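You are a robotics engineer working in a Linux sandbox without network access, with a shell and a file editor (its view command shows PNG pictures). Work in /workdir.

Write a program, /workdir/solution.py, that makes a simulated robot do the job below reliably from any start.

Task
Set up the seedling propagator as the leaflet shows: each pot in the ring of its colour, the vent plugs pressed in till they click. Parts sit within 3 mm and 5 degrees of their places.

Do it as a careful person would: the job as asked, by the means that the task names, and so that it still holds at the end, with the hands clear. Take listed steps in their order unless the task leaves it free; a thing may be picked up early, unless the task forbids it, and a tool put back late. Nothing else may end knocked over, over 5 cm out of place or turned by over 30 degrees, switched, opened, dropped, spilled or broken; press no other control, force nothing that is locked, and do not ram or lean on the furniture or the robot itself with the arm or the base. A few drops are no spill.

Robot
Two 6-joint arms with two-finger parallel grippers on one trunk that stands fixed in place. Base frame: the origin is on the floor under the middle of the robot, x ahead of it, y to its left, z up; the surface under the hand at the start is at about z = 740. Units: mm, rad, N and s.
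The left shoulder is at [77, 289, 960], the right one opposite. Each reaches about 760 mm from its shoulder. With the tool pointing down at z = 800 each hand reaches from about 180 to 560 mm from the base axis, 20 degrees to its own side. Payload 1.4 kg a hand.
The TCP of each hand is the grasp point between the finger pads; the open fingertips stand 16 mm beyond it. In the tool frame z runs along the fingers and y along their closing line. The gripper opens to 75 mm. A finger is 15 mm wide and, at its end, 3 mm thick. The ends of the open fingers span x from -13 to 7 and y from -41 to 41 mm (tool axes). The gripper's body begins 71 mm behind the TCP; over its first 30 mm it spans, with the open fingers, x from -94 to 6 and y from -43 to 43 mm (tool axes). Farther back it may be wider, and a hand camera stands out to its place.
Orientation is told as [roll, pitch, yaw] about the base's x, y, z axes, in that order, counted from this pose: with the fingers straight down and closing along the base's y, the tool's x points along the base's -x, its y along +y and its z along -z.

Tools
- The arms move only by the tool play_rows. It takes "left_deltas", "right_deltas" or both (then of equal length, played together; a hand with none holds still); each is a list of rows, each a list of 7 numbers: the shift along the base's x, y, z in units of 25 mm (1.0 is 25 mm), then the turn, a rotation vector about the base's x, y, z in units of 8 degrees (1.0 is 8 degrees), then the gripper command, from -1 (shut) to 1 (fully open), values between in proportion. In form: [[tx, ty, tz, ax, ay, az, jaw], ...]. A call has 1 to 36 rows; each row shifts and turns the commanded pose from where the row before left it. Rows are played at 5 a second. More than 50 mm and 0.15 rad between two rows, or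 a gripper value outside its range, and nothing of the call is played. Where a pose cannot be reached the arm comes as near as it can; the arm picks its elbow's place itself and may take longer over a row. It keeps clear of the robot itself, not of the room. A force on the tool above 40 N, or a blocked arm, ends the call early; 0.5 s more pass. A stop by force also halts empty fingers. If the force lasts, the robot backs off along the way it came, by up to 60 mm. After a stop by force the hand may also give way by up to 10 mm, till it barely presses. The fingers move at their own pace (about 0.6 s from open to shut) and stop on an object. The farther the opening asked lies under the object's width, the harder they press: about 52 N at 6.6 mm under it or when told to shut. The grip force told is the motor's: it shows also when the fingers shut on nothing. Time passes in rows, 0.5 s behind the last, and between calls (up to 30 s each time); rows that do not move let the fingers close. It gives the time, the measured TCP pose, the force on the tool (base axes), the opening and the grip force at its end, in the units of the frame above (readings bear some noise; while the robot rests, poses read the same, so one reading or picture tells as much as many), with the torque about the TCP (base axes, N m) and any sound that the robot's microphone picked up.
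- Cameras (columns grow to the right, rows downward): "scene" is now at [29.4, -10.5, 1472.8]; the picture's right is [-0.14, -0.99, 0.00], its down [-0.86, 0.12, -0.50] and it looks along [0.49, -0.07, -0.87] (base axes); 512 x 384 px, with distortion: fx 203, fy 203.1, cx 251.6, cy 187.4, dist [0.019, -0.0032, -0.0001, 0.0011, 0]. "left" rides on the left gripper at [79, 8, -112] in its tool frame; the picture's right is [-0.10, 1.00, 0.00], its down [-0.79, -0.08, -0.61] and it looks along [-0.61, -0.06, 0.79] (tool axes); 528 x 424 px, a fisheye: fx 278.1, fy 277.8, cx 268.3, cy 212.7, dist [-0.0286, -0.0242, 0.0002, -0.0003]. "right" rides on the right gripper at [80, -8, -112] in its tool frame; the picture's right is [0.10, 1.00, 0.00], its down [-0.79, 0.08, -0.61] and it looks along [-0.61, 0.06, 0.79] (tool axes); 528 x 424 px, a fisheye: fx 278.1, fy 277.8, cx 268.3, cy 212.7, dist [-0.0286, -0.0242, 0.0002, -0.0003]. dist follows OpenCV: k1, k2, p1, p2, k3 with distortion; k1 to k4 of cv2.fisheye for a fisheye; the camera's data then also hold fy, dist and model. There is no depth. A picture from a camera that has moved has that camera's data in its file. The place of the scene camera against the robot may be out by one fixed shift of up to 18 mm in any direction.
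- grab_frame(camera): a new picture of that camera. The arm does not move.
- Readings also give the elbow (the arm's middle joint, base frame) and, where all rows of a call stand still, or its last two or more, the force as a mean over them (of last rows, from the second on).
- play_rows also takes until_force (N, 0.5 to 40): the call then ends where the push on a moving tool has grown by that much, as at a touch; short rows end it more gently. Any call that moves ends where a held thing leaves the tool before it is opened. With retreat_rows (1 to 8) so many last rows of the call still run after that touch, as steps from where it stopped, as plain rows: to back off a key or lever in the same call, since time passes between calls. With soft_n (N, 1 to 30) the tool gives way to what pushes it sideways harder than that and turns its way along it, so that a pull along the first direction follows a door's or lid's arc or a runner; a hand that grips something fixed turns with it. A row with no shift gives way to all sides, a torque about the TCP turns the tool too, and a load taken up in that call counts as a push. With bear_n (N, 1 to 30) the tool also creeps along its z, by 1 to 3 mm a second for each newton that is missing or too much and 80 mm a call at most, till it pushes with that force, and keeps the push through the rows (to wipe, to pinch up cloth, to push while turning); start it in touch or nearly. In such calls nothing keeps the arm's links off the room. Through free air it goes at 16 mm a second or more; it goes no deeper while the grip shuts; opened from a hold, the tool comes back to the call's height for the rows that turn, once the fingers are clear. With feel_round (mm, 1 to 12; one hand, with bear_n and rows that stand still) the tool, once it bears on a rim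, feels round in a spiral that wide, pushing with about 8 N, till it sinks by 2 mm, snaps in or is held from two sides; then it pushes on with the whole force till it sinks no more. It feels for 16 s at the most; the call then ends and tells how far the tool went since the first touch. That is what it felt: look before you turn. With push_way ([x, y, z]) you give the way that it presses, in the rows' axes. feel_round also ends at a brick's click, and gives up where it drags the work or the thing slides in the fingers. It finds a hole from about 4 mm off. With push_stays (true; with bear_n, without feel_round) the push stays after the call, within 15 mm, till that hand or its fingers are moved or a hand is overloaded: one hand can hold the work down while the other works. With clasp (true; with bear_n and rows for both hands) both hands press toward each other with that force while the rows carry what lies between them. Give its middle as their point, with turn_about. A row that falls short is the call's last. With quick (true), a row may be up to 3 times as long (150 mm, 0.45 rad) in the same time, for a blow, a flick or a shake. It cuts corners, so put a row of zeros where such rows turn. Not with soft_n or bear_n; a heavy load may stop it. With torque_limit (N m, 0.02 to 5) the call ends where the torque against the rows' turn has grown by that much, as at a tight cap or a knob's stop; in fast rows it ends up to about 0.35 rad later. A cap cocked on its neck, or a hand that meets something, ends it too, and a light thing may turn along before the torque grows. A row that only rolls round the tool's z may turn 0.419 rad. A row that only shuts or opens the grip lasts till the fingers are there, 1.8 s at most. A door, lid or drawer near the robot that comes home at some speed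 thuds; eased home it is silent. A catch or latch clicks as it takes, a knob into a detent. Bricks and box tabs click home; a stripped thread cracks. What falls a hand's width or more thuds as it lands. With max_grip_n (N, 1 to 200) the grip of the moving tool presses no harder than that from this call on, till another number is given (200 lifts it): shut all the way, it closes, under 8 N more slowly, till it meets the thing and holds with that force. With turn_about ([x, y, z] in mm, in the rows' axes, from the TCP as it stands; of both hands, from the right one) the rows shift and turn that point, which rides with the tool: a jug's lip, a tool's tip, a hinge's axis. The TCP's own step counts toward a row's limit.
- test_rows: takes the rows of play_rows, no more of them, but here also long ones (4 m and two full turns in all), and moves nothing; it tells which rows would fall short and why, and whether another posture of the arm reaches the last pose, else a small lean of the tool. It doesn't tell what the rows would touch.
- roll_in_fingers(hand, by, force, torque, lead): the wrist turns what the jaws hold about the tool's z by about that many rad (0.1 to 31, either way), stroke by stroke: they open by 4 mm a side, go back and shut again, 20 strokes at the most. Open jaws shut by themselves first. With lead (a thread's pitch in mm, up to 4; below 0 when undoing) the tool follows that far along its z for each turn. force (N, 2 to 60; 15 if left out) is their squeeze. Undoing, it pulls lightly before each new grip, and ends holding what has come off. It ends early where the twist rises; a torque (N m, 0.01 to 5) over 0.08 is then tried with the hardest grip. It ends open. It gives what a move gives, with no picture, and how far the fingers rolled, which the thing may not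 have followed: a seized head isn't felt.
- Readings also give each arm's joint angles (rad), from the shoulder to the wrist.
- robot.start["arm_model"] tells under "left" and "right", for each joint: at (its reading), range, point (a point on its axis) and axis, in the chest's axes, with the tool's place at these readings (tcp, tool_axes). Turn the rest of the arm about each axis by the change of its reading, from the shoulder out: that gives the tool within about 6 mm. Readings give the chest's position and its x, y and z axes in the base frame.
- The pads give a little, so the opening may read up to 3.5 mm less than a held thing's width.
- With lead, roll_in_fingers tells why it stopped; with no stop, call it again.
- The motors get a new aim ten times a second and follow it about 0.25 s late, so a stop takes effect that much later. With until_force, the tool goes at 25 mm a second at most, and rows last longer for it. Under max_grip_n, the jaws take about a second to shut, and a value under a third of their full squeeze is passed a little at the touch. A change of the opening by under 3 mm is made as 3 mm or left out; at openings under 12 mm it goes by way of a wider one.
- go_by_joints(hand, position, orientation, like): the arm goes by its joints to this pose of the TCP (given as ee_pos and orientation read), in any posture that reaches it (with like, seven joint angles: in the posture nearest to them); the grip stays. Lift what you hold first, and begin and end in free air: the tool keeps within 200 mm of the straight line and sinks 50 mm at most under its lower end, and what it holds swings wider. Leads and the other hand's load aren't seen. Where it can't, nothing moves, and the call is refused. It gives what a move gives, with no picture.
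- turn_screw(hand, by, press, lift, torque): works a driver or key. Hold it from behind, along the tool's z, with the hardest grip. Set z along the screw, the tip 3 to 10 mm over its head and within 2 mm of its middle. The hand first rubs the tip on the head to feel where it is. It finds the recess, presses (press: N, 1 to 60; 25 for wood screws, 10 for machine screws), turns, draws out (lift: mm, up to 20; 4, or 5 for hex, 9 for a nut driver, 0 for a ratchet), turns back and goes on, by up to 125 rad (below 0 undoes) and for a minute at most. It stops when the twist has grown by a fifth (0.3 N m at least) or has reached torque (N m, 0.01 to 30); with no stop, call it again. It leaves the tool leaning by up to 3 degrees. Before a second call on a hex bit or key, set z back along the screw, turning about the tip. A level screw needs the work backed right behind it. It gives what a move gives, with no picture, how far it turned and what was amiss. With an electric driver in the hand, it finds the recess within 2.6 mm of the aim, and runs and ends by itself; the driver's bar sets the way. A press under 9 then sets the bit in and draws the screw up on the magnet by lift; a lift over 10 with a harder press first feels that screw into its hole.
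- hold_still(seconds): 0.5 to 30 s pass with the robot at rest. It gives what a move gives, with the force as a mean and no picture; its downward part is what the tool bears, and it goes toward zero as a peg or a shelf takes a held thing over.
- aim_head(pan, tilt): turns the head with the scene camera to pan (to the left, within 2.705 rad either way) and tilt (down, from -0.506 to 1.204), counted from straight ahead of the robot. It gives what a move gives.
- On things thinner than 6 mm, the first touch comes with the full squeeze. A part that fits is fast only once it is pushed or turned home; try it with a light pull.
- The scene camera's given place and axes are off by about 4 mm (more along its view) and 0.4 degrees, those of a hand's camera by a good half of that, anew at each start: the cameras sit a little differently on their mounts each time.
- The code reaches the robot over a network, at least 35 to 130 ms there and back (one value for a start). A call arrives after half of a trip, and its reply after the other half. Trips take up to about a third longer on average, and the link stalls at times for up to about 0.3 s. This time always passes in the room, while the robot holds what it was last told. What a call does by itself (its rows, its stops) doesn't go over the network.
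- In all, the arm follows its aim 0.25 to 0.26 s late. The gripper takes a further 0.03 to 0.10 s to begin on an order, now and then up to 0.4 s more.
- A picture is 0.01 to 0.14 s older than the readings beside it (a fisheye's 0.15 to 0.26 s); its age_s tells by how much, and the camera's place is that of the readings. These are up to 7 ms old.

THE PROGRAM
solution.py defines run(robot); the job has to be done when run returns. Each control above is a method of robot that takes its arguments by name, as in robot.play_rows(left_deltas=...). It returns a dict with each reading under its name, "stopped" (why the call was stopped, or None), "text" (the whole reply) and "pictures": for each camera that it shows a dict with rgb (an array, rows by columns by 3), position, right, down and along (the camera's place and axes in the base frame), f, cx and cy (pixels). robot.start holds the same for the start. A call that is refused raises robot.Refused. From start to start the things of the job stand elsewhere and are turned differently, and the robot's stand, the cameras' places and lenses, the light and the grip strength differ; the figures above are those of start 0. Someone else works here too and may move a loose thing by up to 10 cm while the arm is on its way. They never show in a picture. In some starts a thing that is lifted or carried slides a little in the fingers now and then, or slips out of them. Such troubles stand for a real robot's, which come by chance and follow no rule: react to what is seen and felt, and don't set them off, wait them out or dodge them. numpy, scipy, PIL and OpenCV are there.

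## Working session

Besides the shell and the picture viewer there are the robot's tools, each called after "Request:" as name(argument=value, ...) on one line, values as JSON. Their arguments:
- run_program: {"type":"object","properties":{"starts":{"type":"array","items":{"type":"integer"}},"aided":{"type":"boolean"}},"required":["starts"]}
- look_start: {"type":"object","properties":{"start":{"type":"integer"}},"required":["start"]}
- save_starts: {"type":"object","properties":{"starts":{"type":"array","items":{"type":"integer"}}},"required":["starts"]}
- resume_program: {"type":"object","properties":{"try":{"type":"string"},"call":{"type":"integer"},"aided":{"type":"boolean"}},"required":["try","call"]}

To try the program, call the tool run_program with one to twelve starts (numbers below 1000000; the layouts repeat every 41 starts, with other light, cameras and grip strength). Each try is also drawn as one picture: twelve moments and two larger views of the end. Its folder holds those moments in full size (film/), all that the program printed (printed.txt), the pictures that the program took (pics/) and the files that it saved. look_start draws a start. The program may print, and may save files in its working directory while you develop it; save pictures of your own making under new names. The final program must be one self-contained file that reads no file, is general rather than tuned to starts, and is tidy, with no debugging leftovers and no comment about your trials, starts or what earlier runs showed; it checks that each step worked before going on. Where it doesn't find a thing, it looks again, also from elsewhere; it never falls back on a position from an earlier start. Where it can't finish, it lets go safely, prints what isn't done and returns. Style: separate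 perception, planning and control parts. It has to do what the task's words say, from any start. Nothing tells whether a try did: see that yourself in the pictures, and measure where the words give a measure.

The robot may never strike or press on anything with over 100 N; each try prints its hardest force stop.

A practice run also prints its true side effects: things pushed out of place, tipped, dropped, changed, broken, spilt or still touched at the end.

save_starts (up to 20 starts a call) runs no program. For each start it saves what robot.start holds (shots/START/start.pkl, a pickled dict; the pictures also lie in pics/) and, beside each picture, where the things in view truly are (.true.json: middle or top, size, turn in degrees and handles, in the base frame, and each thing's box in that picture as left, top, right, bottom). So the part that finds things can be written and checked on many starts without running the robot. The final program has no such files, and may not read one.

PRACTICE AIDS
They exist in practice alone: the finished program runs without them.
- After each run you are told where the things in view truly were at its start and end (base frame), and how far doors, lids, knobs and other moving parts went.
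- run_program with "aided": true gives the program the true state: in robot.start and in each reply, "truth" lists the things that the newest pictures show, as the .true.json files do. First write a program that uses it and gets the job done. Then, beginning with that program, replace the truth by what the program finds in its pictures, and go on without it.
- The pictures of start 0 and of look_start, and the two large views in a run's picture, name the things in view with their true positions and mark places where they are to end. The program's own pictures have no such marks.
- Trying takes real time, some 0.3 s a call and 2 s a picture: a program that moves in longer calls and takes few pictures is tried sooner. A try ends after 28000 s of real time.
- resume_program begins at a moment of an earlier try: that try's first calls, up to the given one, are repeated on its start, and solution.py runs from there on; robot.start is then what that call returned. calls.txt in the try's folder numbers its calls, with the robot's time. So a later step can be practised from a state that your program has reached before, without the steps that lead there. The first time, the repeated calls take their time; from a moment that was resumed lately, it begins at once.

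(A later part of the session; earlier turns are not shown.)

```bash
cd /workdir && cat src/e_control.py | head -330
```

```text
# ======================================================================================================================
# Control
# ======================================================================================================================

# Poses of the left hand (mirrored for the right) high above the table: x, y, z, tilt and yaw in degrees.
PARK = (230, 430, 1000, 0, 0)
SURVEYS = [[(430, 400, 970, 10, 0), (500, 250, 970, 15, 0), (400, 160, 970, 10, -10), (230, 120, 980, 0, -10), PARK],
           [(320, 540, 950, 0, 40), (500, 470, 950, 30, 0), (540, 330, 950, 30, -25), (500, 90, 950, 25, -10),
            (330, 60, 940, 5, -55), (290, 270, 950, -10, 0), PARK]]
# What a miss counts for (in mm) for each mm or rad along and about x, y and z.
MISS_WEIGHTS = np.array([1, 1, 0.4, 20, 20, 70])
# Where a part is tried in turn when it catches on a rim: mm along and across the line of sight.
PECKS = [(0, 0), (0, 0), (-1.5, 0), (1.5, 0), (0, 1.3), (0, -1.3), (-2.8, 0), (2.8, 0)]
# How far the soft arm creeps away from the camera as it sets a part down.
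CREEP = 0.8
MAX_ROUNDS, MAX_ATTEMPTS = 100, 16


class Mishap(Exception):
    """A move went wrong, and the job goes on from how things stand now."""


class Unfinished(Exception):
    """A step of the job cannot be done."""


def raised(step, height):
    return step + np.r_[height * UP, 0, 0, 0]


class Hand:
    """Moves one arm and its gripper.

    Friction lets each joint rest anywhere in a band around its command. The band's middle drifts and is learnt.
    """
    BAND = np.array([0.0025, 0.019, 0.008, 0.006, 0.005, 0.004])
    STRIDE = 3.5

    def __init__(self, robot, side, belief):
        self.robot, self.side, self.arm = robot, side, Arm(side)
        tool = self.arm.forward(self._read_joints(robot.start))
        self.eye = Eye(self.arm, inverse(tool) @ camera_pose(robot.start["pictures"][side]), belief)
        self.jaw, self.parked, self.clicked, self.shot = WIDEST, False, False, None
        self.move, self.width = None, 0.0
        self._read(robot.start)
        self.command, self.middle = self.joints, np.zeros(6)

    @property
    def tool(self):
        return self.eye.tool.world

    @property
    def held(self):
        return self.move.thing if self.move else None

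    def _read_joints(self, reply):
        """The third of the seven readings belongs to no joint of these arms."""
        return np.delete(reply[self.side + "_joint angles"], 2)

    def _read(self, reply):
        self.joints = self._read_joints(reply)
        self.opening, self.force = reply[self.side + "_opening"], np.array(reply[self.side + "_contact_force"])
        if self.held and self.held.kind.snaps and any(word in str(reply.get("heard")) for word in ("snap", "click")):
            self.clicked = True
        self.eye.posture.read(self.joints)

    def play(self, commands, rests=1, **options):
        """Plays commands for the joints, one a row."""
        rows, last = [], self.arm.forward(self.command)
        for pose in map(self.arm.forward, commands):
            step = step_between(last, pose)
            parts = int(max(length(step[:3]) / 48, length(step[3:]) / 0.14)) + 1
            rows, last = rows + [[*step[:3] / 25 / parts, *step[3:] / (8 * DEG) / parts]] * parts, pose
        rows = [[*map(float, row), 2 * self.jaw / WIDEST - 1] for row in rows + [[0] * 6] * rests]
        self.parked = False
        for first in range(0, len(rows), 36):
            reply = self.robot.play_rows(**{self.side + "_deltas": rows[first:first + 36]}, **options)
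            self._read(reply)
            DBG.played(self, commands, reply)  # dbg
            if reply["stopped"] or "out of reach" in reply["text"]:
                self.restart()
                reason = (reply["stopped"] or "out of reach").split(": ")[-1].split(";")[0]
                raise Mishap(f"the {self.side} arm was stopped ({reason})")
        self.command = commands[-1] if len(commands) else self.command

    def restart(self):
        """Makes the pose in which the arm stands its commanded one."""
        reply = self.robot.hold_still(seconds=1.0)
        self._read(reply)
        self.command, self.middle = self.joints, np.zeros(6)
        with contextlib.suppress(self.robot.Refused):
            self._read(self.robot.go_by_joints(hand=self.side, position=reply[self.side + "_ee_pos"],
                                               orientation=reply[self.side + "_orientation"],
                                               like=reply[self.side + "_joint angles"]))

    def follow(self, waypoints, learn=True, rests=1):
        """Takes the joints through waypoints, with the command of each moving joint at the leading end of its band."""
        commands, last, ways = [], self.joints, np.zeros(6)
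        for joints in waypoints:
            moving = np.abs(joints - last) > 0.0004
            ways, last = np.where(moving, np.sign(joints - last), ways), np.where(moving, joints, last)
            command = last + self._bounded(self.middle, last) + ways * self.BAND
            commands.append(np.clip(command, *self.arm.LIMITS.T + [[0.005], [-0.005]]))
        self.play(commands, rests + 3 * int(min(self.joints[2], last[2]) < EASY_ELBOW + 0.15))
        lag = self.command - self.joints
        if np.abs(lag).max() > 0.15:
            DBG.note("RESTART", lag.round(3).tolist())  # dbg
            self.restart()
        elif learn:
            friction = np.where(ways, ways * self.BAND, np.clip(lag - self.middle, -self.BAND, self.BAND))
            self.middle = self._bounded(self.middle + 0.4 * (lag - friction - self.middle), self.joints)
        if self.held and self.opening < self.width - 3.5:
            raise Mishap(f"the {self.held.kind.name} slipped")

    @staticmethod
    def _bounded(middle, joints):
        """A nearly stretched arm falls shorter of its command than a bent one."""
        bound = 0.04 + 0.06 * ramp(joints[2], 0.8, 0.65)
        return np.clip(middle, -bound, bound)

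    def relax(self):
        """Stops pushing on whatever the hand touches."""
        self.follow([self.joints])

    def travel(self, legs):
        """Follows legs of waypoints, each with a gentle start and end."""
        waypoints = [self.joints]
        for leg in (leg for leg in legs if np.abs(leg[-1] - leg[0]).max() > 0.002):
            poses = [self.arm.forward(joints) for joints in leg]
            steps = np.array([step_between(*pair) for pair in zip(poses, poses[1:])])
            swings = np.abs(np.diff(leg, axis=0)).max(1)
            needs = [length(steps[:, :3]) / 28, length(steps[:, 3:]) / 0.085, swings / 0.05]
            times = np.r_[0, np.cumsum(np.max(needs, 0) + 1e-6)]
            marks = times[-1] * (1 - np.cos(np.linspace(0, np.pi, int(times[-1]) + 5)[1:])) / 2
            waypoints += list(np.array([np.interp(marks, times, column) for column in leg.T]).T)
        self.follow(waypoints, rests=2)

    def go_high(self, x, y, z, tilt, yaw):
        """Goes straight to a pose high above the table, given as for the left hand."""
        axes = about_z(self.arm.sign * yaw * DEG) @ about_y(-tilt * DEG) @ FINGERS_DOWN
        self.travel([np.linspace(self.joints, self.arm.inverse(make_pose([x, self.arm.sign * y, z], axes)), 20)])

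    def _change(self, frame, step, spare_shoulder):
        """The change of the joints for a small step of a frame that rides with the tool."""
        weights = np.array([1, 1, 1, 25, 25, 60])
        slopes = self.arm.jacobian(self.joints + self.eye.posture.offsets, frame.world[:3, 3]) * weights[:, None]
        slopes[:, 1] *= not spare_shoulder
        return np.linalg.solve(slopes.T @ slopes + 4 * np.eye(6), slopes.T @ (step * weights))

    def steer(self, frame, step, spare_shoulder=False, learn=True, elbow=0.46):
        """Shifts a frame that rides with the tool, and turns the tool about it.

        The shoulder's joint sticks and then jumps, so small steps are left to the others, at the cost of a slight lean.
        """
        pivot = make_pose(frame.world[:3, 3])

        def way(count):
            tools = [nudged(pivot, step * k / count) @ inverse(pivot) @ self.tool for k in range(1, count + 1)]
            return self.arm.within(self.eye.joints_for(np.array(tools)), elbow)

        if length(step[:3]) > 9 and not spare_shoulder or length(step[3:]) > 0.06:
            rows = max(length(step[:3]) / 11, length(step[3:]) / 0.04, np.abs(way(1) - self.joints).max() / 0.035)
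            waypoints = way(int(rows) + 2)
        else:
            change = self._change(frame, step, spare_shoulder or abs(self._change(frame, step, False)[1]) < 0.014)
            rows = int(np.abs(change).max() / 0.035) + 2
            waypoints = self.arm.within(np.linspace(self.joints, self.joints + change, rows + 1)[1:])
        self.follow(waypoints, learn)

    def settle(self, frame, miss, tolerance):
        """Steers a frame that rides with the tool until its miss, as the readings give it, is within the tolerance."""
        for attempt in range(6):
            if length(miss() * MISS_WEIGHTS) < tolerance * (1 + 0.15 * attempt):
                break
            self.steer(frame, miss())

    def lower(self, frame, miss, floor, gate=0.0):
        """Lowers a frame in short steps till it is this high above where it has no miss; tells if the way was free.

        Once it is well past the height of a gate, it is pushed on against some rubbing.
        """
        aim = -miss()[2]
        while aim > floor:
            aim = max(aim - self.STRIDE, floor)
            self.steer(frame, raised(miss(), aim), learn=False)
            lag = -miss()[2] - aim
            DBG.note("   lower", aim, miss(), self.force)  # dbg
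            if lag > 8 or lag > 2.5 and self.force[2] > (6 if aim + lag < gate - 3 else 3):
                return False
        return True

    def press(self, frame):
        """Pushes straight down, harder and harder, till something clicks. Each joint leads by its share of the load."""
        start, lead = self.command, self.arm.jacobian(self.joints, frame.world[:3, 3])[2] / -self.arm.STIFFNESS
        force = 0
        while not self.clicked and force < 27:
            force += 3
            self.play([start + lead * (force - 1.5), start + lead * force])
        DBG.note("pressed", force, self.force, self.clicked)  # dbg
        self.play([start + lead * force * k / 3 for k in (2, 1, 0)])
        return self.clicked

    def rise(self, height):
        if height > 3:
            self.steer(self.eye.tool, raised(np.zeros(6), height), elbow=min(EASY_ELBOW, self.joints[2]))

    def set_jaw(self, opening, **options):
        self.jaw = float(opening)
        self.play([], rests=2, **options)

    def shoot(self):
        reply = self.robot.grab_frame(camera=self.side)
        DBG.shot(self, reply)  # dbg
        self.shot = Shot(self.eye, reply["pictures"][self.side], self.opening, self.held)
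        return self.shot

    def park(self):
        if not self.parked:
            self.rise(920 - self.tool[2, 3])
            self.go_high(*PARK)
            self.parked = True


class Workplace:
    """Both hands and what they see: looking, searching, taking and putting."""

    def __init__(self, robot, parts):
        self.robot, self.scene, self.planner, self.aim = robot, Scene(parts), None, None
        self.hands = {hand.eye: hand for hand in (Hand(robot, side, self.scene.belief) for side in ("left", "right"))}

    # Moving about

    def park(self, but=None):
        for hand in self.hands.values():
            if hand is not but:
                hand.park()

    def go_over(self, hand, tool, height=0.0, opening=None):
        """Takes a hand to some height over a pose, with the other one out of the way. An empty hand keeps high."""
        self.aim, tool = (hand.eye, tool), shifted(tool, height * UP)
        self.park(but=hand)
        if opening:
            hand.rise(SAFE_HEIGHT - hand.tool[2, 3])
            hand.jaw = float(opening)
        goal = hand.arm.within(hand.eye.joints_for(tool), EASY_ELBOW)
        hand.travel(self.planner.path(hand.eye, hand.joints, goal, opening or hand.opening, hand.held))
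        if length(step_between(hand.tool, tool) * [1, 1, 1, 150, 150, 150]) > 40:
            raise Mishap(f"the {hand.side} hand did not get there")

    # Looking

    def begin(self):
        """Finds the leaflets with the head's camera and the parts with those of the hands."""
        self.park()
        self.robot.aim_head(pan=0.0, tilt=0.85)
        leaflets = find_leaflets(self.robot.grab_frame(camera="scene")["pictures"]["scene"])
        self.survey()
        self.planner = Planner(self.scene, list(self.hands), leaflets)

    def survey(self):
        """Looks over the whole table for the lost parts; if one is missing, again from elsewhere and less strictly."""
        shots = []
        for poses, least in zip([*SURVEYS, []], (0.5, 0.35, 0.22)):
            self.park()
            for hand in self.hands.values():
                hand.jaw = WIDEST
                for pose in poses:
                    hand.go_high(*pose)
                    shots.append(hand.shoot())
                    self.scene.calibrate(shots[-1])
                hand.parked = True
            self.scene.survey(shots, least)
            for hand in self.hands.values():
                hand.eye.move_to(hand.joints)
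            DBG.scene(self, "survey")  # dbg
            if not self.scene.lost:
                return
        raise Unfinished("not found: " + ", ".join(thing.kind.name for thing in self.scene.lost))

    def look(self, hand, *shifted_things):
        """Takes a picture and updates the scene, allowing for some things having been shifted a little."""
        for thing in shifted_things:
            self.scene.belief.loosen(thing, thing.spread(2.5, yaw=1.5))
        tracks = self.scene.observe(hand.shoot())
        DBG.tracks(self, hand, tracks)  # dbg
        return tracks

    def look_again(self, hand, *shifted_things):
        """Lets the arm come to rest and takes another picture, allowing for more play in the arm than is usual."""
        hand.play([], rests=4)
        self.scene.belief.loosen(hand.eye.tool, 3 * Eye.PLAY)
        DBG.note("AGAIN")  # dbg
        return self.look(hand, *shifted_things)

    def expect(self, hand, thing, tracks):
        """Makes sure that a picture shows a thing where it was last seen or, if hidden, what it is joined to."""
        def shows():
            own, joined = tracks[thing], [track for other, track in tracks.items() if other.root is thing.root]
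            hidden = own.in_view < 0.5 and sum(track.count for track in joined if track.good) > 40
            return own.good or hidden or thing in self.scene.faint and own.count > 20 and own.match > 0.3

        if not shows():
            tracks = self.look_again(hand, thing.root)
        if not shows():
            self.scene.doubted.add(thing)
            raise Mishap(f"the {thing.kind.name} is not where it was")

    def check_load(self, hand, *shifted_things):
        """Looks at the held part, which may have slid or turned between the pads."""
        self.scene.belief.loosen(hand.held, SLIDING, PAD_MIDDLE)
        tracks = self.look(hand, *shifted_things)
        return self.scene.observe(hand.shot) if self.scene.try_slides(tracks[hand.held], hand.shot) else tracks

    def search(self, thing, seat):
        """Looks from several sides for a part that a picture has missed: in its place, on its seat and nearby."""
        scene, shots, matches = self.scene, [], []
        near_seat = seat and length(seat.miss(thing)[:2]) < 40
        for eye, tool in self.planner.outlooks(thing, [hand.shot for hand in self.hands.values()]):
            hand = self.hands[eye]
            self.go_over(hand, tool, opening=WIDEST)
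            track = self.look(hand, thing.root)[thing]
            if scene.reconsider(track, hand.shot) or track.convincing:
                return True
            if near_seat and scene.try_seat(thing, hand.shot, seat):
                return True
            shots.append(hand.shot)
            if scene.relocate(thing, shots):
                DBG.note("relocated", thing.kind.name, thing.world[:3, 3])  # dbg
```

```bash
cd /workdir && cat src/e_control.py | tail -n +331
```

```text
                return True
            matches.append(track.match * (thing.parent is not None or track.in_view > 0.5))
        return bool(matches) and (max(matches) > 0.3 if thing.parent else np.median(matches) > 0.4)

    # Taking and putting

    def take(self, move):
        """Grips a part and lifts it."""
        hand, thing, grip = self.hands[move.eye], move.thing, move.grip
        tool = thing.world @ move.hold

        def miss(height):
            return lambda: raised(step_between(hand.tool, thing.world @ move.hold), height)

        def look(*shifted_things):
            tracks = self.look(hand, *shifted_things)
            if self.scene.reconsider(tracks[thing], hand.shot):
                raise Mishap(f"the {thing.kind.name} rests otherwise than it seemed to")
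            return tracks

        self.go_over(hand, tool, max(HOVER, SAFE_HEIGHT - tool[2, 3]), move.opening)
        self.expect(hand, thing, look(thing.root))
        for height, tolerance in ((grip.depth + 9, 2.5), (0, 1.6)):
            hand.settle(hand.eye.tool, miss(height), tolerance)
            if not look()[thing].good and self.look_again(hand)[thing].absent and thing not in self.scene.faint:
                raise Mishap(f"the {thing.kind.name} is not where it was")
        hand.settle(hand.eye.tool, miss(0), 1.0)
        DBG.note("grasp miss", miss(0)())  # dbg
        if length(miss(0)() * MISS_WEIGHTS) < 4:
            hand.set_jaw(0, max_grip_n=grip.squeeze)
        DBG.note("closed", hand.opening, grip.width)  # dbg
        if not -4.5 < hand.opening - grip.width < 1.5 + 3 * move.skew:
            hand.set_jaw(move.opening, max_grip_n=200)
            self.scene.doubted.add(thing)
            raise Mishap(f"the fingers missed the {thing.kind.name}")
        pose = squeezed(thing, move.hold, hand.tool)
        self.scene.attach(thing, hand.eye.tool, IN_HAND + 6 * move.skew * SLIDING, pose)
        hand.move, hand.width, hand.clicked = move, hand.opening, False
        self.look(hand)
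        hand.rise(20)
        self.check_load(hand)

    def put(self, hand, seat):
        """Sets the held part on a seat and lets go of it."""
        thing, (cost, tool) = hand.held, self.planner.seating(hand.move, seat)
        if not np.isfinite(cost):
            DBG.note("seating", hand.eye.joints_for(seat.world @ inverse(thing.world) @ hand.tool).round(2).tolist())  # dbg
            raise Mishap(f"the {thing.kind.name} cannot be put down as it is held")
        if seat.parent and not thing.kind.is_round:
            self.go_over(hand, self.planner.beside(hand.shot, thing, shifted(tool, seat.hover * UP), seat.parent))
            self.expect(hand, seat.parent, self.check_load(hand, seat.parent))
            tool = self.planner.seating(hand.move, seat)[1]
        self.go_over(hand, tool, seat.hover)
        self.come_near(hand, seat)
        if seat.gates:
            self.guide_in(hand, seat)
        else:
            hand.lower(thing, lambda: seat.miss(thing), -4)
            self.check_load(hand)
        self.let_go(hand, seat)

    def come_near(self, hand, seat):
        """Looks at the held part and its seat from where both show well, then goes most of the way down."""
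        thing = hand.held
        if seat.parent and thing.kind.is_round:
            self.expect(hand, seat.parent, self.check_load(hand, seat.parent.root))
        else:
            self.check_load(hand)
        if seat.parent and thing in self.scene.doubted - self.scene.faint:
            raise Mishap(f"the {thing.kind.name} does not show in the hand")
        hand.settle(thing, lambda: raised(seat.miss(thing), seat.hover - 22), 2.5)

    def guide_in(self, hand, seat):
        """Lowers the held part through the seat's gates; where it catches it is lifted and tried a little aside."""
        thing, gates = hand.held, seat.gates
        ahead = unit((seat.world[:3, 3] - hand.eye.camera.world[:3, 3]) * [1, 1, 0])
        for along, across in PECKS:
            offset = along * ahead + across * np.cross(UP, ahead)

            def miss():
                step = seat.miss(thing)
                inside = ramp(gates[-1][0] + step[2], 4, 11)
                return step + np.r_[offset + inside * (np.clip(seat.slack(), -2, 2) - CREEP * ahead), 0, 0, 0]

            for (height, tolerance), (floor, _) in zip(gates, [*gates[1:], (-6, 0)]):
                self.line_up(hand, lambda: raised(miss(), height + 3), tolerance)
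                hand.steer(thing, raised(miss(), height - 2.5), spare_shoulder=True, learn=False)
                DBG.note("entered", raised(miss(), height), hand.force)  # dbg
                if not hand.lower(thing, miss, floor + 3, height):
                    break
            if not hand.clicked:
                self.check_load(hand)
            DBG.note("down", seat.miss(thing), "fault", seat.fault(thing), hand.force)  # dbg
            if hand.clicked or seat.has_taken(thing) and (not thing.kind.snaps or hand.press(thing)):
                return
            left = -seat.miss(thing)[2]
            if thing.kind.is_round:
                hand.rise(seat.hover - left)
                self.scene.belief.loosen(thing, TURNING, PAD_MIDDLE)
                self.come_near(hand, seat)
            else:
                gates = [gate for gate in seat.gates if gate[0] < left + 7] or seat.gates[-1:]
                hand.rise(gates[0][0] + 3 - left)
        raise Mishap(f"the {thing.kind.name} does not go in")

    def line_up(self, hand, miss, tolerance):
        """Steers and looks in turn till a picture shows the held part where it should be."""
        for _ in range(4):
            hand.settle(hand.held, miss, tolerance)
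            self.look(hand)
            DBG.note("align", miss())  # dbg
            if length(miss() * MISS_WEIGHTS) < 1.4 * tolerance:
                return
        hand.settle(hand.held, miss, tolerance)

    def let_go(self, hand, seat):
        """Opens the fingers, draws them up and looks at how the part stands."""
        thing, grip = hand.held, hand.move.grip
        hand.relax()
        pose = thing.world if seat.parent else thing.rest.below(thing.world)
        self.scene.attach(thing, seat.parent, thing.spread(1, 1, 1, 1), pose)
        hand.move = None
        hand.set_jaw(grip.opening(RELEASE_GAP), max_grip_n=200)
        hand.rise(grip.depth + 14)
        convincing = self.look(hand)[thing].convincing
        if seat.parent and not (convincing and seat.fault(thing) < seat.tolerance):
            self.scene.try_seat(thing, hand.shot, seat)
        if not convincing:
            self.scene.doubted.add(thing)
        DBG.note("released", seat.miss(thing), "fault", seat.fault(thing))  # dbg
        DBG.scene(self, "put", thing)  # dbg

    def empty_hands(self):
        """After a mishap, sets down what a hand still holds and notes what it has lost."""
        for hand in (hand for hand in self.hands.values() if hand.held):
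            thing, move = hand.held, hand.move
            hand.play([], rests=4)
            if hand.opening < hand.width / 2:
                self.scene.attach(thing, None, thing.spread(5, yaw=3), thing.rest.below(thing.world))
                self.scene.doubted.add(thing)
                self.scene.fallen.add(thing)
                hand.move = None
            elif hand.clicked:
                self.let_go(hand, move.seat)
            else:
                hand.width = hand.opening
                seat = self.planner.aside(move)
                if seat is None:
                    raise Unfinished(f"there is no room to set the {thing.kind.name} down")
                self.put(hand, seat)

    def end(self):
        """Leaves nothing in the hands and takes them out of the way."""
        for hand in self.hands.values():
            with contextlib.suppress(Mishap, self.robot.Refused):
                if hand.held:
                    thing, below = hand.held, Seat(None, hand.held.rest.below(hand.held.world))
                    hand.move = None
                    hand.lower(thing, lambda: raised(np.zeros(6), below.miss(thing)[2]), -4)
                    hand.set_jaw(min(hand.opening + 14, WIDEST))
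            for _ in range(3):
                with contextlib.suppress(Mishap, self.robot.Refused):
                    hand.park()


class Job:
    """The steps of the leaflet, each of them checked before the next begins."""

    def __init__(self, robot):
        tray, rack, dome, tube, gauge = map(Thing, (make_tray(), make_rack(), make_dome(), make_tube(), make_float()))
        pots = {colour: Thing(make_pot(colour)) for colour in RINGS}
        plugs = [Thing(kind) for kind in [make_plug()] * len(VENTS)]
        self.tray, self.plugs, self.steps = tray, plugs, [[rack], [tube], [gauge], list(pots.values()), [dome], plugs]
        self.seats = seats = {}
        seats[rack] = Seat(tray, make_pose(TRAY_FLOOR * UP), 3.0, [(LEDGE - TRAY_FLOOR, 1.3), (3.5, 0.6)])
        seats[tube] = Seat(rack, np.eye(4), 4.5, [(PLATE, 0.6)], seats[rack])
        seats[gauge] = Seat(tube, make_pose(TUBE_FLOOR * UP), 4.5, [(40, 0.6)], seats[tube])
        for colour, pot in pots.items():
            seats[pot] = Seat(rack, make_pose([*RINGS[colour], 0]), 5.0, [(PLATE, 1.0)], seats[rack])
        seats[dome] = Seat(tray, make_pose(LEDGE * UP), 4.8, [(48, 2.5), (RIM - LEDGE, 0.8)])
        for plug, x in zip(plugs, VENTS):
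            seats[plug] = Seat(dome, make_pose([x, 0, ROOF - STUB]), 4.5, [(STUB, 0.6)])
        plain = [tray, rack, dome, pots["yellow"], pots["blue"], pots["orange"], gauge, *plugs]
        self.place = Workplace(robot, [*plain, pots["white"], tube])
        self.scene, self.done, self.snapped = self.place.scene, set(), set()
        self.attempts, self.searches = collections.Counter(), collections.Counter()
        self.tray_is_placed = False

    @property
    def to_do(self):
        return [thing for step in self.steps for thing in step if thing not in self.done]

    def run(self):
        for _ in range(MAX_ROUNDS):
            try:
                if not self.place.planner:
                    self.place.begin()
                self.place.empty_hands()
                self.clear_doubts()
                self.check_seats()
                if self.doubts():
                    continue
                if not self.to_do:
                    return
                self.carry_out(self.next_move())
            except (Mishap, self.place.robot.Refused, np.linalg.LinAlgError) as mishap:
                print(f"Trying again: {mishap}.")
                if self.place.aim:
                    self.place.planner.shun(*self.place.aim)
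                DBG.note("MISHAP", str(mishap))  # dbg
        raise Unfinished("too much went wrong")

    def doubts(self):
        """The parts that a picture has missed, but for those under the dome and those often missed wrongly."""
        covered = [thing for step in self.steps[:4] for thing in step] if self.steps[4][0] in self.done else []
        return [thing for thing in self.scene.parts
                if thing in self.scene.doubted and thing not in covered and self.searches[thing] < 3]

    def clear_doubts(self):
        while self.doubts():
            thing = self.doubts()[0]
            seat, was_done, place = self.seats.get(thing), thing in self.done, thing.middle
            DBG.note("SEARCH", thing.kind.name); DBG.focus = [thing]  # dbg
            self.searches[thing] += 1
            if self.place.search(thing, seat):
                self.scene.doubted.discard(thing)
                if length(thing.middle - place) < 6 and thing not in self.scene.fallen:
                    self.scene.faint.add(thing)
                if was_done and thing.parent is not seat.parent:
                    self.done.discard(thing)
            elif was_done:
                self.scene.doubted.discard(thing)
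            else:
                self.scene.give_up(thing)
                self.place.survey()

    def check_seats(self):
        """Ticks off the parts that are seen on their seats. After the last of several, their base is looked over."""
        for step in self.steps:
            for thing in (thing for thing in step if thing not in self.done):
                seat = self.seats[thing]
                fits = seat.fault(thing) < seat.tolerance * (0.9 + 0.1 * self.attempts[thing])
                if thing.parent is seat.parent and (thing in self.snapped if thing.kind.snaps else fits):
                    self.scene.attach(thing, seat.parent, thing.spread(0.6, 0.1, 0.1, 0.4), seat.settled(thing))
                    self.done.add(thing)
                    DBG.note("DONE", thing.kind.name)  # dbg
                    if len(step) > 1 and self.done.issuperset(step):
                        self.scene.doubted.add(seat.parent)
                        self.searches.clear()

    def next_move(self):
        planner = self.place.planner
        if not self.tray_is_placed:
            places = {self.tray: np.eye(4)}
            for thing in self.to_do:
                places[thing] = places[self.seats[thing].parent] @ self.seats[thing].pose
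            move = planner.tray_move(self.tray, {thing: places[thing] for thing in self.to_do})
            if move and self.attempts[self.tray] < 3:
                return move
            self.tray_is_placed = True
        step = next(step for step in self.steps if self.to_do[0] in step)
        things = [thing for thing in step if thing not in self.done]
        if things == self.plugs:
            self.seats.update(zip(things, planner.pair_off(things, [self.seats[thing] for thing in things])))
        return planner.first_of({thing: self.seats[thing] for thing in things})

    def carry_out(self, move):
        thing, hand = move.thing, self.place.hands[move.eye]
        if not np.isfinite(move.cost):
            raise Unfinished(f"there is no way to bring the {thing.kind.name} to its place")
        if self.attempts[thing] >= MAX_ATTEMPTS:
            raise Unfinished(f"the {thing.kind.name} could not be fitted")
        DBG.move(thing, move)  # dbg
        self.attempts[thing] += 1
        self.searches[thing] = 0
        self.place.take(move)
        try:
            self.place.put(hand, move.seat)
        finally:
            if hand.clicked and thing.kind.snaps:
                self.snapped.add(thing)
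        self.tray_is_placed = True


def run(robot):
    job = Job(robot)
    try:
        job.run()
        print("The propagator is set up.")
    except Exception as reason:
        DBG.note(traceback.format_exc())  # dbg
        print(f"Stopped: {reason}. Not in place: {', '.join(thing.kind.name for thing in job.to_do)}.")
    job.place.end()
```

```bash
cd /workdir && cat src/d_plan.py
```

```text
# ======================================================================================================================
# Planning
# ======================================================================================================================

HOVER, GUIDE_ROOM = 45.0, 33.0
# With the tool above this height the fingertips clear the tallest loose part.
SAFE_HEIGHT = TABLE + 126
APPROACH_GAP, RELEASE_GAP = 18, 10
# The arm is unsteady when its elbow is bent by less than this.
EASY_ELBOW = 0.62
TILTS, SKEWS = np.arange(-50, 61, 5) * DEG, np.array([25, -25, 45, -45]) * DEG
RELAY_COST, TRAY_COST, CLEARING_COST, SKEW_COST = 3.0, 4.0, 5.0, 10.0


class Seat:
    """Where a part goes: on which other part (None for the table), how exactly, and through which gates.

    A gate is a height above the seat at which the part enters an opening, with how well it must be lined up there.
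    A part with play in its seat can make up for how the other part sits on its own seat, the one below.
    """

    def __init__(self, parent, pose, tolerance=np.inf, gates=(), below=None):
        self.parent, self.pose, self.tolerance, self.gates, self.below = parent, pose, tolerance, gates, below
        self.hover = GUIDE_ROOM + (gates[0][0] if gates else 0)

    @property
    def world(self):
        return self.parent.world @ self.pose if self.parent else self.pose

    def miss(self, thing):
        """The step (shift and turn, in the base's axes) from a part to the nearest pose in which it fits the seat."""
        own, seat = thing.world, self.world
        if thing.kind.is_round:
            return np.r_[seat[:3, 3] - own[:3, 3], turn_between(own[:3, 2], seat[:3, 2])]
        return min((step_between(own, seat @ other) for other in thing.kind.turns), key=lambda step: length(step[3:]))

    def slack(self):
        """The level shift to where the seat would be if the parts below it sat just on their own seats."""
        if not self.below:
            return np.zeros(3)
        ideal = nudged(self.parent.world, self.below.miss(self.parent)) @ self.pose
        return (ideal - self.world)[:3, 3] * [1, 1, 0] + self.below.slack()

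    def fault(self, thing, weights=1.0):
        """How far the farthest corner of a part is from its place."""
        corners = thing.kind.hull.vertices * ([0.7, 0.7, 0.6] if thing.kind.is_round else 1)
        ways = carry(nudged(thing.world, self.miss(thing)), corners) - carry(thing.world, corners)
        return length(ways * weights).max()

    def has_taken(self, thing):
        """Whether a part that is still held is in far enough to be let go. Its height tells most about that."""
        if thing.kind.is_round:
            return -self.miss(thing)[2] < self.gates[-1][0] / 2 and length(self.miss(thing)[:2]) < 8
        return self.fault(thing, [0.5, 0.5, 1]) < 0.9 * self.tolerance

    def settled(self, thing):
        """The pose of a part that stands squarely on this seat, at the spot where it is seen."""
        local = inverse(self.world) @ thing.world
        return self.world @ make_pose([*local[:2, 3], 0], about_z(heading(local)))


class Ground:
    """What stands around the kit: the robot's deck, the leaflets, and maybe low things beside the kit's own area."""
    CELL, CORNER, SHAPE = 2.0, np.array([-100, -900]), (560, 850)

    def __init__(self, things, leaflets):
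        middles, outside = np.array([thing.world[:3, 3] for thing in things]), np.ones(self.SHAPE, np.uint8)
        self.near = max(middles[:, 0].min() + 10, DECK_FRONT + 80)
        corners = list(itertools.product(*np.c_[middles.min(0), middles.max(0)]))
        self.draw(outside, np.vstack([corners, *(carry(thing.world, thing.kind.vertices) for thing in things)]), 0)
        self.unknown = np.float32(TABLE + 22 * (ndimage.distance_transform_edt(outside) * self.CELL > 26))
        places = np.moveaxis(np.indices(self.SHAPE), 0, -1) * self.CELL + self.CORNER
        self.fixed = np.float32(DECK_TOP + 14) * (places[..., 0] < DECK_FRONT + 12)
        for leaflet in leaflets:
            behind, aside = np.moveaxis((places - leaflet[:2, 3]) @ leaflet[:2, :2], -1, 0)
            sheet = TABLE + np.minimum((behind + 18) / np.tan(LEAFLET_LEAN), LEAFLET_HEIGHT)
            self.fixed = np.maximum(self.fixed, np.float32(sheet * (np.abs(aside) < LEAFLET_HALF + 10)))

    @classmethod
    def cells(cls, points):
        return np.clip(np.rint((points[..., :2] - cls.CORNER) / cls.CELL), 0, np.array(cls.SHAPE) - 1).astype(np.int32)

    @classmethod
    def draw(cls, grid, points, value):
        cv2.fillConvexPoly(grid, cv2.convexHull(cls.cells(points)[:, ::-1].copy()), value)


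class Relief:
    """The heights of all that stands on the table but the part to be moved, widened by several margins."""
    MARGINS, COSTS = (2, 5, 10, 18), (np.inf, 2.5, 0.6, 0.2)

    def __init__(self, ground, things, moved):
        self.ground, heights = ground, ground.unknown.copy()
        if moved:
            ground.draw(heights, carry(moved.world, moved.rest.sole(45)), TABLE)
        pieces = [carry(thing.world, solid.vertices) for thing in things if moved not in thing.lineage()
                  for solid in thing.kind.bulk]
        for piece in sorted(pieces, key=lambda piece: piece[:, 2].max()):
            ground.draw(heights, piece, piece[:, 2].max())
        disks = (length(np.moveaxis(np.mgrid[-9:10, -9:10], 0, -1)) * ground.CELL <= margin for margin in self.MARGINS)
        self.layers = np.stack([cv2.dilate(np.maximum(heights, ground.fixed), np.uint8(disk)) for disk in disks], -1)

    def headroom(self, poses, points):
        """For each pose and margin, how far the lowest of the points that ride on the pose is above the relief."""
        world = points @ np.swapaxes(poses[..., :3, :3], -1, -2) + poses[..., None, :3, 3]
        cells = self.ground.cells(world)
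        return (world[..., 2:] - self.layers[cells[..., 0], cells[..., 1]]).min(-2)

    def crowding(self, poses, points):
        return np.where(self.headroom(poses, points) < 1.0, self.COSTS, 0).sum(-1)

    def free_spots(self, kind, rest, room):
        """Poses within the kit's own area at which a part can rest with this much room around it."""
        places = itertools.product(np.arange(self.ground.near + 60 * rest.lies, 680, 18), range(-520, 400, 18), [TABLE])
        yaws = range(0, 360, 30) if rest.lies else [0] if kind.is_round else range(0, 180, 15)
        turns = [about_z(yaw * DEG) for yaw in yaws]
        poses = np.array([make_pose(place, axes) for place in places for axes in turns])
        poses = poses[::5 if rest.lies else 1] @ rest.pose
        poses = poses[self.headroom(poses, rest.sole(0)[::5])[:, 2] > -1]
        return poses[self.headroom(poses, rest.sole(room - self.MARGINS[2]))[:, 2] > -1]


class Holds:
    """Ways to hold a part: the grips, and for each the tool's pose in the part's frame."""

    def __init__(self, kind, pairs):
        self.kind, self.grips, self.tools = kind, [grip for grip, _ in pairs], np.array([tool for _, tool in pairs])
        self.costs = np.array([grip.cost for grip in self.grips])


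@functools.lru_cache(maxsize=None)
def holds_of(kind, rest):
    """All grips of a resting part at all tilts at which the hand is clear of the pieces that it does not pinch."""
    pairs = []
    for grip, tilt in itertools.product(rest.grips, TILTS):
        points = carry(grip.tool(tilt), hand_points(grip.opening(APPROACH_GAP)))
        pinched, above = np.r_[grip.place, grip.top - 0.5], points[points[:, 2] > grip.top + 6]
        gaps = (solid.distance(above if solid.distance(pinched) < 0 else points).min() for solid in kind.bulk)
        if kind.is_round or min(gaps) > 2:
            pairs.append((grip, inverse(rest.pose) @ grip.tool(tilt)))
    return Holds(kind, pairs)


class Reach:
    """Tells what poses of the tool cost one arm."""

    def __init__(self, eye):
        self.eye, self.shunned = eye, []

    def strain(self, tools, fine):
        """Little where the arm is at ease, the camera looks down at the work and nothing has gone wrong before."""
        eye = self.eye
        joints, raised = eye.joints_for(tools), eye.joints_for(make_pose(HOVER * UP) @ tools)
        margin = np.minimum(eye.arm.margin(joints), eye.arm.margin(raised) + 0.08)
        camera = tools[..., :3, :3] @ eye.camera.pose[:3, 3]
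        slant, ahead = np.arccos(unit(camera)[..., 2]) / DEG, tools[..., 0, 3] + camera[..., 0] - DECK_FRONT
        cost = 2.5 * ramp(margin, 0.4, 0.05) ** 2 + 8 * ramp(margin, 0.14, 0.02)
        cost += 0.15 * (joints[..., 4] - np.pi / 2) ** 2 + 0.04 * joints[..., 5] ** 2
        cost += (1.0 if fine else 0.3) * ((slant - 45) / 21) ** 2 * (1 + ramp(slant, 60, 85))
        cost += 3 * ramp(ahead, 25, -10) + 6 * fine * ramp(slant, 22, 12)
        for other in self.shunned:
            apart = (tools - other)[..., :3, :] / [0.5, 0.5, 0.5, 90]
            cost += 2 * np.exp(-(apart ** 2).sum((-2, -1)))
        return np.where((margin > 0.02) & (ahead > -10), cost, np.inf)

    def strains(self, holds, poses, fine, steepest=0.55):
        """For poses of a part and holds on it: the tool's poses for each of the part's turns, and their strain.

        The fingers' closing line should be level, and may be no steeper than given.
        """
        tools = (poses[..., None, :, :] @ holds.kind.turns)[..., None, :, :, :] @ holds.tools[:, None]
        slopes = np.abs(tools[..., 2, 1])
        able, costs = (slopes < steepest) & (tools[..., 2, 2] < -0.42), np.full(slopes.shape, np.inf)
        costs[able] = self.strain(tools[able], fine) + 5 * slopes[able]
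        return tools, costs + holds.costs[:, None]

    def least_strains(self, holds, poses, fine):
        """The strain for each of many poses of a part and each hold, at the best of the part's turns."""
        return np.concatenate([self.strains(holds, some, fine, 0.25)[1].min(-1)
                               for some in np.array_split(poses, len(poses) // 30 + 1)])

    def best_tools(self, holds, pose, relief, gap, fine, leeway=0.0):
        """For each hold on a part at one pose: the cost and the tool's pose at the best of the part's turns."""
        tools, costs = self.strains(holds, pose, fine)
        for grip, tool, cost in zip(holds.grips, tools, costs):
            able, points = np.isfinite(cost), hand_points(grip.width, grip.opening(gap))
            cost[able] += relief.crowding(make_pose(leeway * UP) @ tool[able], points)
        return costs.min(1), tools[np.arange(len(costs)), costs.argmin(1)]


class Move:
    """A plan to carry a part to a seat: by which arm and grip, and with which tool poses at its start and end."""

    def __init__(self, cost, thing, eye, grip, start, end, seat):
        self.cost, self.thing, self.eye, self.grip, self.seat = cost, thing, eye, grip, seat
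        self.start, self.hold, self.end = start, inverse(thing.world) @ start, end
        self.skew = np.arcsin(min(abs(self.hold[2, 1]), 0.8))
        self.opening = grip.opening(APPROACH_GAP + grip.extra_gap(self.skew))


def cheapest(moves):
    return min(moves, key=lambda move: move.cost)


class Planner:
    """Chooses arms, grips, free spots, viewpoints and paths for the scene as it is known now."""

    def __init__(self, scene, eyes, leaflets):
        self.scene, self.eyes, self.ground = scene, eyes, Ground(scene.things, leaflets)
        self.reaches = {eye: Reach(eye) for eye in eyes}

    def relief(self, moved=None, without=()):
        return Relief(self.ground, [thing for thing in self.scene.things if thing not in without], moved)

    def shun(self, eye, tool):
        self.reaches[eye].shunned.append(tool)

    # Moves

    def _ends(self, thing, pose, relief, gap=APPROACH_GAP, fine=False):
        """The costs and tool poses at one end of a part's move, for each arm and hold."""
        holds = holds_of(thing.kind, thing.rest)
        found = [reach.best_tools(holds, pose, relief, gap, fine) for reach in self.reaches.values()]
        return np.array([costs for costs, _ in found]), np.array([tools for _, tools in found])

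    def _start(self, thing, relief):
        """The costs and tool poses for taking a part. One that lies may be met askew; it turns as the fingers close."""
        costs, tools = self._ends(thing, thing.world, relief)
        grip = thing.rest.grips[0]
        pivot = make_pose(carry(thing.world @ inverse(thing.rest.pose), [*grip.place, 0]))
        for skew in (skew for skew in SKEWS if thing.rest.lies and grip.opening(12 + grip.extra_gap(skew)) < WIDEST):
            pose = pivot @ make_pose(axes=about_z(skew)) @ inverse(pivot) @ thing.world
            other_costs, other_tools = self._ends(thing, pose, relief, APPROACH_GAP + grip.extra_gap(skew))
            better = other_costs + SKEW_COST * abs(skew) < costs
            costs[better], tools[better] = other_costs[better] + SKEW_COST * abs(skew), other_tools[better]
        return costs, tools

    def _strains(self, thing, poses, fine):
        holds = holds_of(thing.kind, thing.rest)
        return np.stack([reach.least_strains(holds, poses, fine) for reach in self.reaches.values()], 1)

    def _move(self, thing, start, end, later, seat):
        """The move with the arm and hold that suit both its ends best; later is the cost of what must follow it."""
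        costs = start[0] + end[0] + later
        arm, k = np.unravel_index(np.argmin(costs), costs.shape)
        grip = holds_of(thing.kind, thing.rest).grips[k]
        return Move(costs[arm, k], thing, self.eyes[arm], grip, start[1][arm, k], end[1][arm, k], seat)

    def _relay(self, thing, start, spots, relief, onward):
        """The best move to one of some free spots, given what the way on from there costs with each arm and hold."""
        strains = self._strains(thing, spots, False)
        tolls = RELAY_COST + 0.002 * length(spots[:, :3, 3] - thing.world[:3, 3])
        bounds = (start[0] + strains).min((1, 2)) + (strains + onward).min((1, 2)) + tolls
        best = self._move(thing, start, start, np.inf, Seat(None, thing.world))
        for tried, k in enumerate(np.argsort(bounds)[:300]):
            if bounds[k] + 0.2 + 0.03 * tried >= best.cost:
                break
            end = self._ends(thing, spots[k], relief)
            later = (end[0] + onward).min() + tolls[k]
            best = cheapest([best, self._move(thing, start, end, later, Seat(None, spots[k]))])
        return best

    def _toward(self, thing, seat, relief):
        """The move straight to a seat, or to a free spot from which the part is taken anew."""
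        start = self._start(thing, relief)
        if thing.rest is not thing.kind.rests[0]:
            best = self._righting(thing, start, relief, 30)
            return best if np.isfinite(best.cost) else self._righting(thing, start, relief, 16)
        end = self._ends(thing, seat.world, relief, RELEASE_GAP, True)
        best = self._move(thing, start, end, 0, seat)
        for room, worth_it in ((30, start[0].min() + end[0].min() + RELAY_COST), (16, 1000)):
            if best.cost > worth_it:
                spots = relief.free_spots(thing.kind, thing.rest, room)
                best = cheapest([best, self._relay(thing, start, spots, relief, end[0])])
        return best

    def _righting(self, thing, start, relief, room):
        """The move that turns a fallen part a quarter turn toward upright, or first lays it where that is easier."""
        kind, rest = thing.kind, thing.rest
        spots = relief.free_spots(kind, kind.rests[1 if rest.is_upturned else 0], room)
        best = self._relay(thing, start, spots, relief, 0)
        if best.cost > start[0].min() + 2 * RELAY_COST and len(spots):
            easiest = spots[np.unique(self._strains(thing, spots, False).argmin(0))]
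            onward = np.min([self._ends(thing, spot, relief)[0] for spot in easiest], 0) + RELAY_COST
            best = cheapest([best, self._relay(thing, start, relief.free_spots(kind, rest, room), relief, onward)])
        return best

    def _with_clearing(self, thing, plan):
        """The move that a plan gives or, if it is much better without some small parts, a move of one of those."""
        best = plan(self.relief(thing))
        loose = [one for one in self.scene.things if one.kind.is_round and not one.parent and one is not thing]
        if best.cost < 3 * CLEARING_COST or not loose:
            return best
        bare = plan(self.relief(thing, loose))
        points = hand_points(bare.opening)
        footprint = carry(bare.seat.world, thing.rest.sole(8))
        needed = np.vstack([carry(bare.start, points), carry(bare.end, points), footprint])

        def room(kind, poses):
            low = needed[needed[:, 2] < TABLE + kind.height + 3, :2]
            return length(poses[..., None, :2, 3] - low).min(-1, initial=np.inf) - kind.vertices[:, 0].max()

        blockers = [other for other in loose if room(other.kind, other.world) < 20]
        cost = bare.cost + CLEARING_COST * len(blockers)
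        moves = []
        for other in blockers if cost < best.cost else []:
            relief = self.relief(other)
            spots = relief.free_spots(other.kind, other.rest, 20)
            spots = spots[room(other.kind, spots) > 32]
            moves.append(self._relay(other, self._start(other, relief), spots, relief, 0))
        return cheapest(moves) if any(np.isfinite(move.cost) for move in moves) else best

    def move(self, thing, seat):
        """The next move on a part's way to its seat."""
        return self._with_clearing(thing, lambda relief: self._toward(thing, seat, relief))

    def first_of(self, seats):
        """The next move for several parts whose order is free: that of the part which would lose most by waiting."""
        moves = [self.move(thing, seat) for thing, seat in seats.items()]
        others = [thing for thing in self.scene.things if thing not in seats]

        def loss(thing, move):
            placed = [Thing(other.kind, pose=seat.world) for other, seat in seats.items() if other is not thing]
            last = self._toward(thing, seats[thing], Relief(self.ground, others + placed, thing))
            return min(last.cost, 50) - move.cost - (CLEARING_COST if move.thing is not thing else 0)

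        return moves[np.argmax([loss(*pair) for pair in zip(seats, moves)])] if len(moves) > 1 else moves[0]

    def pair_off(self, things, seats):
        """The order of two like seats in which they suit two like parts best."""
        return min((seats, seats[::-1]),
                   key=lambda order: sum(min(self.move(*pair).cost, 50) for pair in zip(things, order)))

    def tray_move(self, tray, places):
        """A move of the empty tray to a spot that the arms reach much better, or None if it is well where it is."""
        relief = self.relief(tray)
        spots = np.concatenate([[tray.world], relief.free_spots(tray.kind, tray.rest, 26)])
        totals = 0.01 * length(spots[:, :3, 3] - spots[0, :3, 3])
        for thing, place in places.items():
            taking = np.minimum(self._start(thing, self.relief(thing))[0], 30)
            seating = np.minimum(self._strains(thing, spots @ place, True), 30)
            totals += np.minimum((taking + seating).min((1, 2)), taking.min() + seating.min((1, 2)) + RELAY_COST + 0.5)
        self.totals = totals  # dbg
        start = self._start(tray, relief)
        best = cheapest(self._move(tray, start, self._ends(tray, spots[k], relief), totals[k] + TRAY_COST,
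                                   Seat(None, spots[k])) for k in np.argsort(totals)[:40])
        return best if best.cost < totals[0] else None

    @staticmethod
    def _hold_now(move):
        return Holds(move.thing.kind, [(move.grip, inverse(move.thing.world) @ move.eye.tool.world)])

    def seating(self, move, seat):
        """The cost and the tool's pose for putting a part on a seat as it is held now."""
        costs, tools = self.reaches[move.eye].best_tools(self._hold_now(move), seat.world, self.relief(move.thing),
                                                         RELEASE_GAP, True, leeway=3 if seat.parent else 9)
        return costs[0], tools[0]

    def aside(self, move):
        """A free spot nearby at which a part can be set down as it is held now, or None."""
        kind, relief = move.thing.kind, self.relief(move.thing)
        for rest, room in itertools.product(kind.rests, (30, 16)):
            spots = relief.free_spots(kind, rest, room)
            costs = 0.01 * length(spots[:, :3, 3] - move.thing.world[:3, 3])
            costs += self.reaches[move.eye].least_strains(self._hold_now(move), spots, False)[:, 0]
            for seat in (Seat(None, spots[k]) for k in np.argsort(costs)[:60]):
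                if np.isfinite(self.seating(move, seat)[0]):
                    return seat
        return None

    # Viewpoints

    @staticmethod
    def _riding_points(opening, held):
        load = [held.kind.rests[0].sole(0), held.kind.hull.vertices] if held else []
        return np.vstack([hand_points(round(opening)), *(carry(held.pose, points) for points in load)])

    def _view_costs(self, shot, thing, tools, held=None):
        costs = self.reaches[shot.eye].strain(tools, False)
        costs += self.relief(held).crowding(make_pose(-15 * UP) @ tools, self._riding_points(shot.opening, held))
        costs += 3 * ramp(unit(carry(tools, shot.eye.camera.pose[:3, 3]) - thing.middle)[:, 2], np.cos(35 * DEG), 1)
        for k in np.flatnonzero(np.isfinite(costs)):
            costs[k] += 6 * (1 - self.scene.would_see(shot, tools[k], thing))
        return costs

    def outlooks(self, thing, shots, count=3):
        """Arms and poses from which an empty hand sees a thing well, each from another side; shots give the cameras."""
        place, tools = thing.middle, []
        above = max(SAFE_HEIGHT + 15 - place[2], thing.kind.height / 2 + 70)
        for yaw, tilt, back in itertools.product(range(-90, 91, 30), (-15, 5, 25, 45), (0, 40)):
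            axes = about_z(yaw * DEG) @ about_y(-tilt * DEG) @ FINGERS_DOWN
            way = axes[:, 2] / axes[2, 2] * above + back * unit(axes[:, 0] * [1, 1, 0])
            tools.append(make_pose(place + way, axes))
        tools, found = np.array(tools), []
        costs = np.array([self._view_costs(shot, thing, tools) for shot in shots])
        cameras = carry(tools, shots[0].eye.camera.pose[:3, 3])
        while len(found) < count and np.isfinite(costs.min()):
            arm, k = np.unravel_index(np.argmin(costs), costs.shape)
            found.append((shots[arm].eye, tools[k]))
            costs += 6 * ramp(length(cameras - cameras[k]), 200, 40)
        return found

    def beside(self, shot, held, tool, thing):
        """A pose near a given one from which the camera sees a thing past the large part that the hand holds."""
        tools = np.array([shifted(tool, way) for reach in (90, 150) for way in circle(reach, 0, count=8)] + [tool])
        costs = self._view_costs(shot, thing, tools, held) + 0.006 * length(tools[:, :3, 3] - tool[:3, 3])
        return tools[np.argmin(costs)] if np.isfinite(costs.min()) else tool

    # Paths

    def path(self, eye, start, goal, opening, held=None):
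        """Legs of joint waypoints from start to goal: up, across as low as is safe, and down."""
        relief, points = self.relief(held), self._riding_points(opening, held)
        lowest, tries = min(eye.tool_at(start)[2, 3], eye.tool_at(goal)[2, 3], 1050), []

        def climb(joints, height):
            tool = eye.tool_at(joints)
            tools = np.array([shifted(tool, z * UP) for z in np.linspace(0, max(height - tool[2, 3], 0), 8)])
            return eye.arm.within(eye.joints_for(tools), min(EASY_ELBOW, joints[2]))

        for height in np.arange(lowest, 1060, 12):
            up, down = climb(start, height), climb(goal, height)
            across = np.linspace(up[-1], down[-1], 40)
            room = relief.headroom(np.array([eye.tool_at(joints) for joints in across]), points)[:, -1].min()
            tries.append((min(room, 22), -height, [up, across, down[::-1]]))
            if room > 22:
                break
        return max(tries, key=lambda entry: entry[:2])[2]
```

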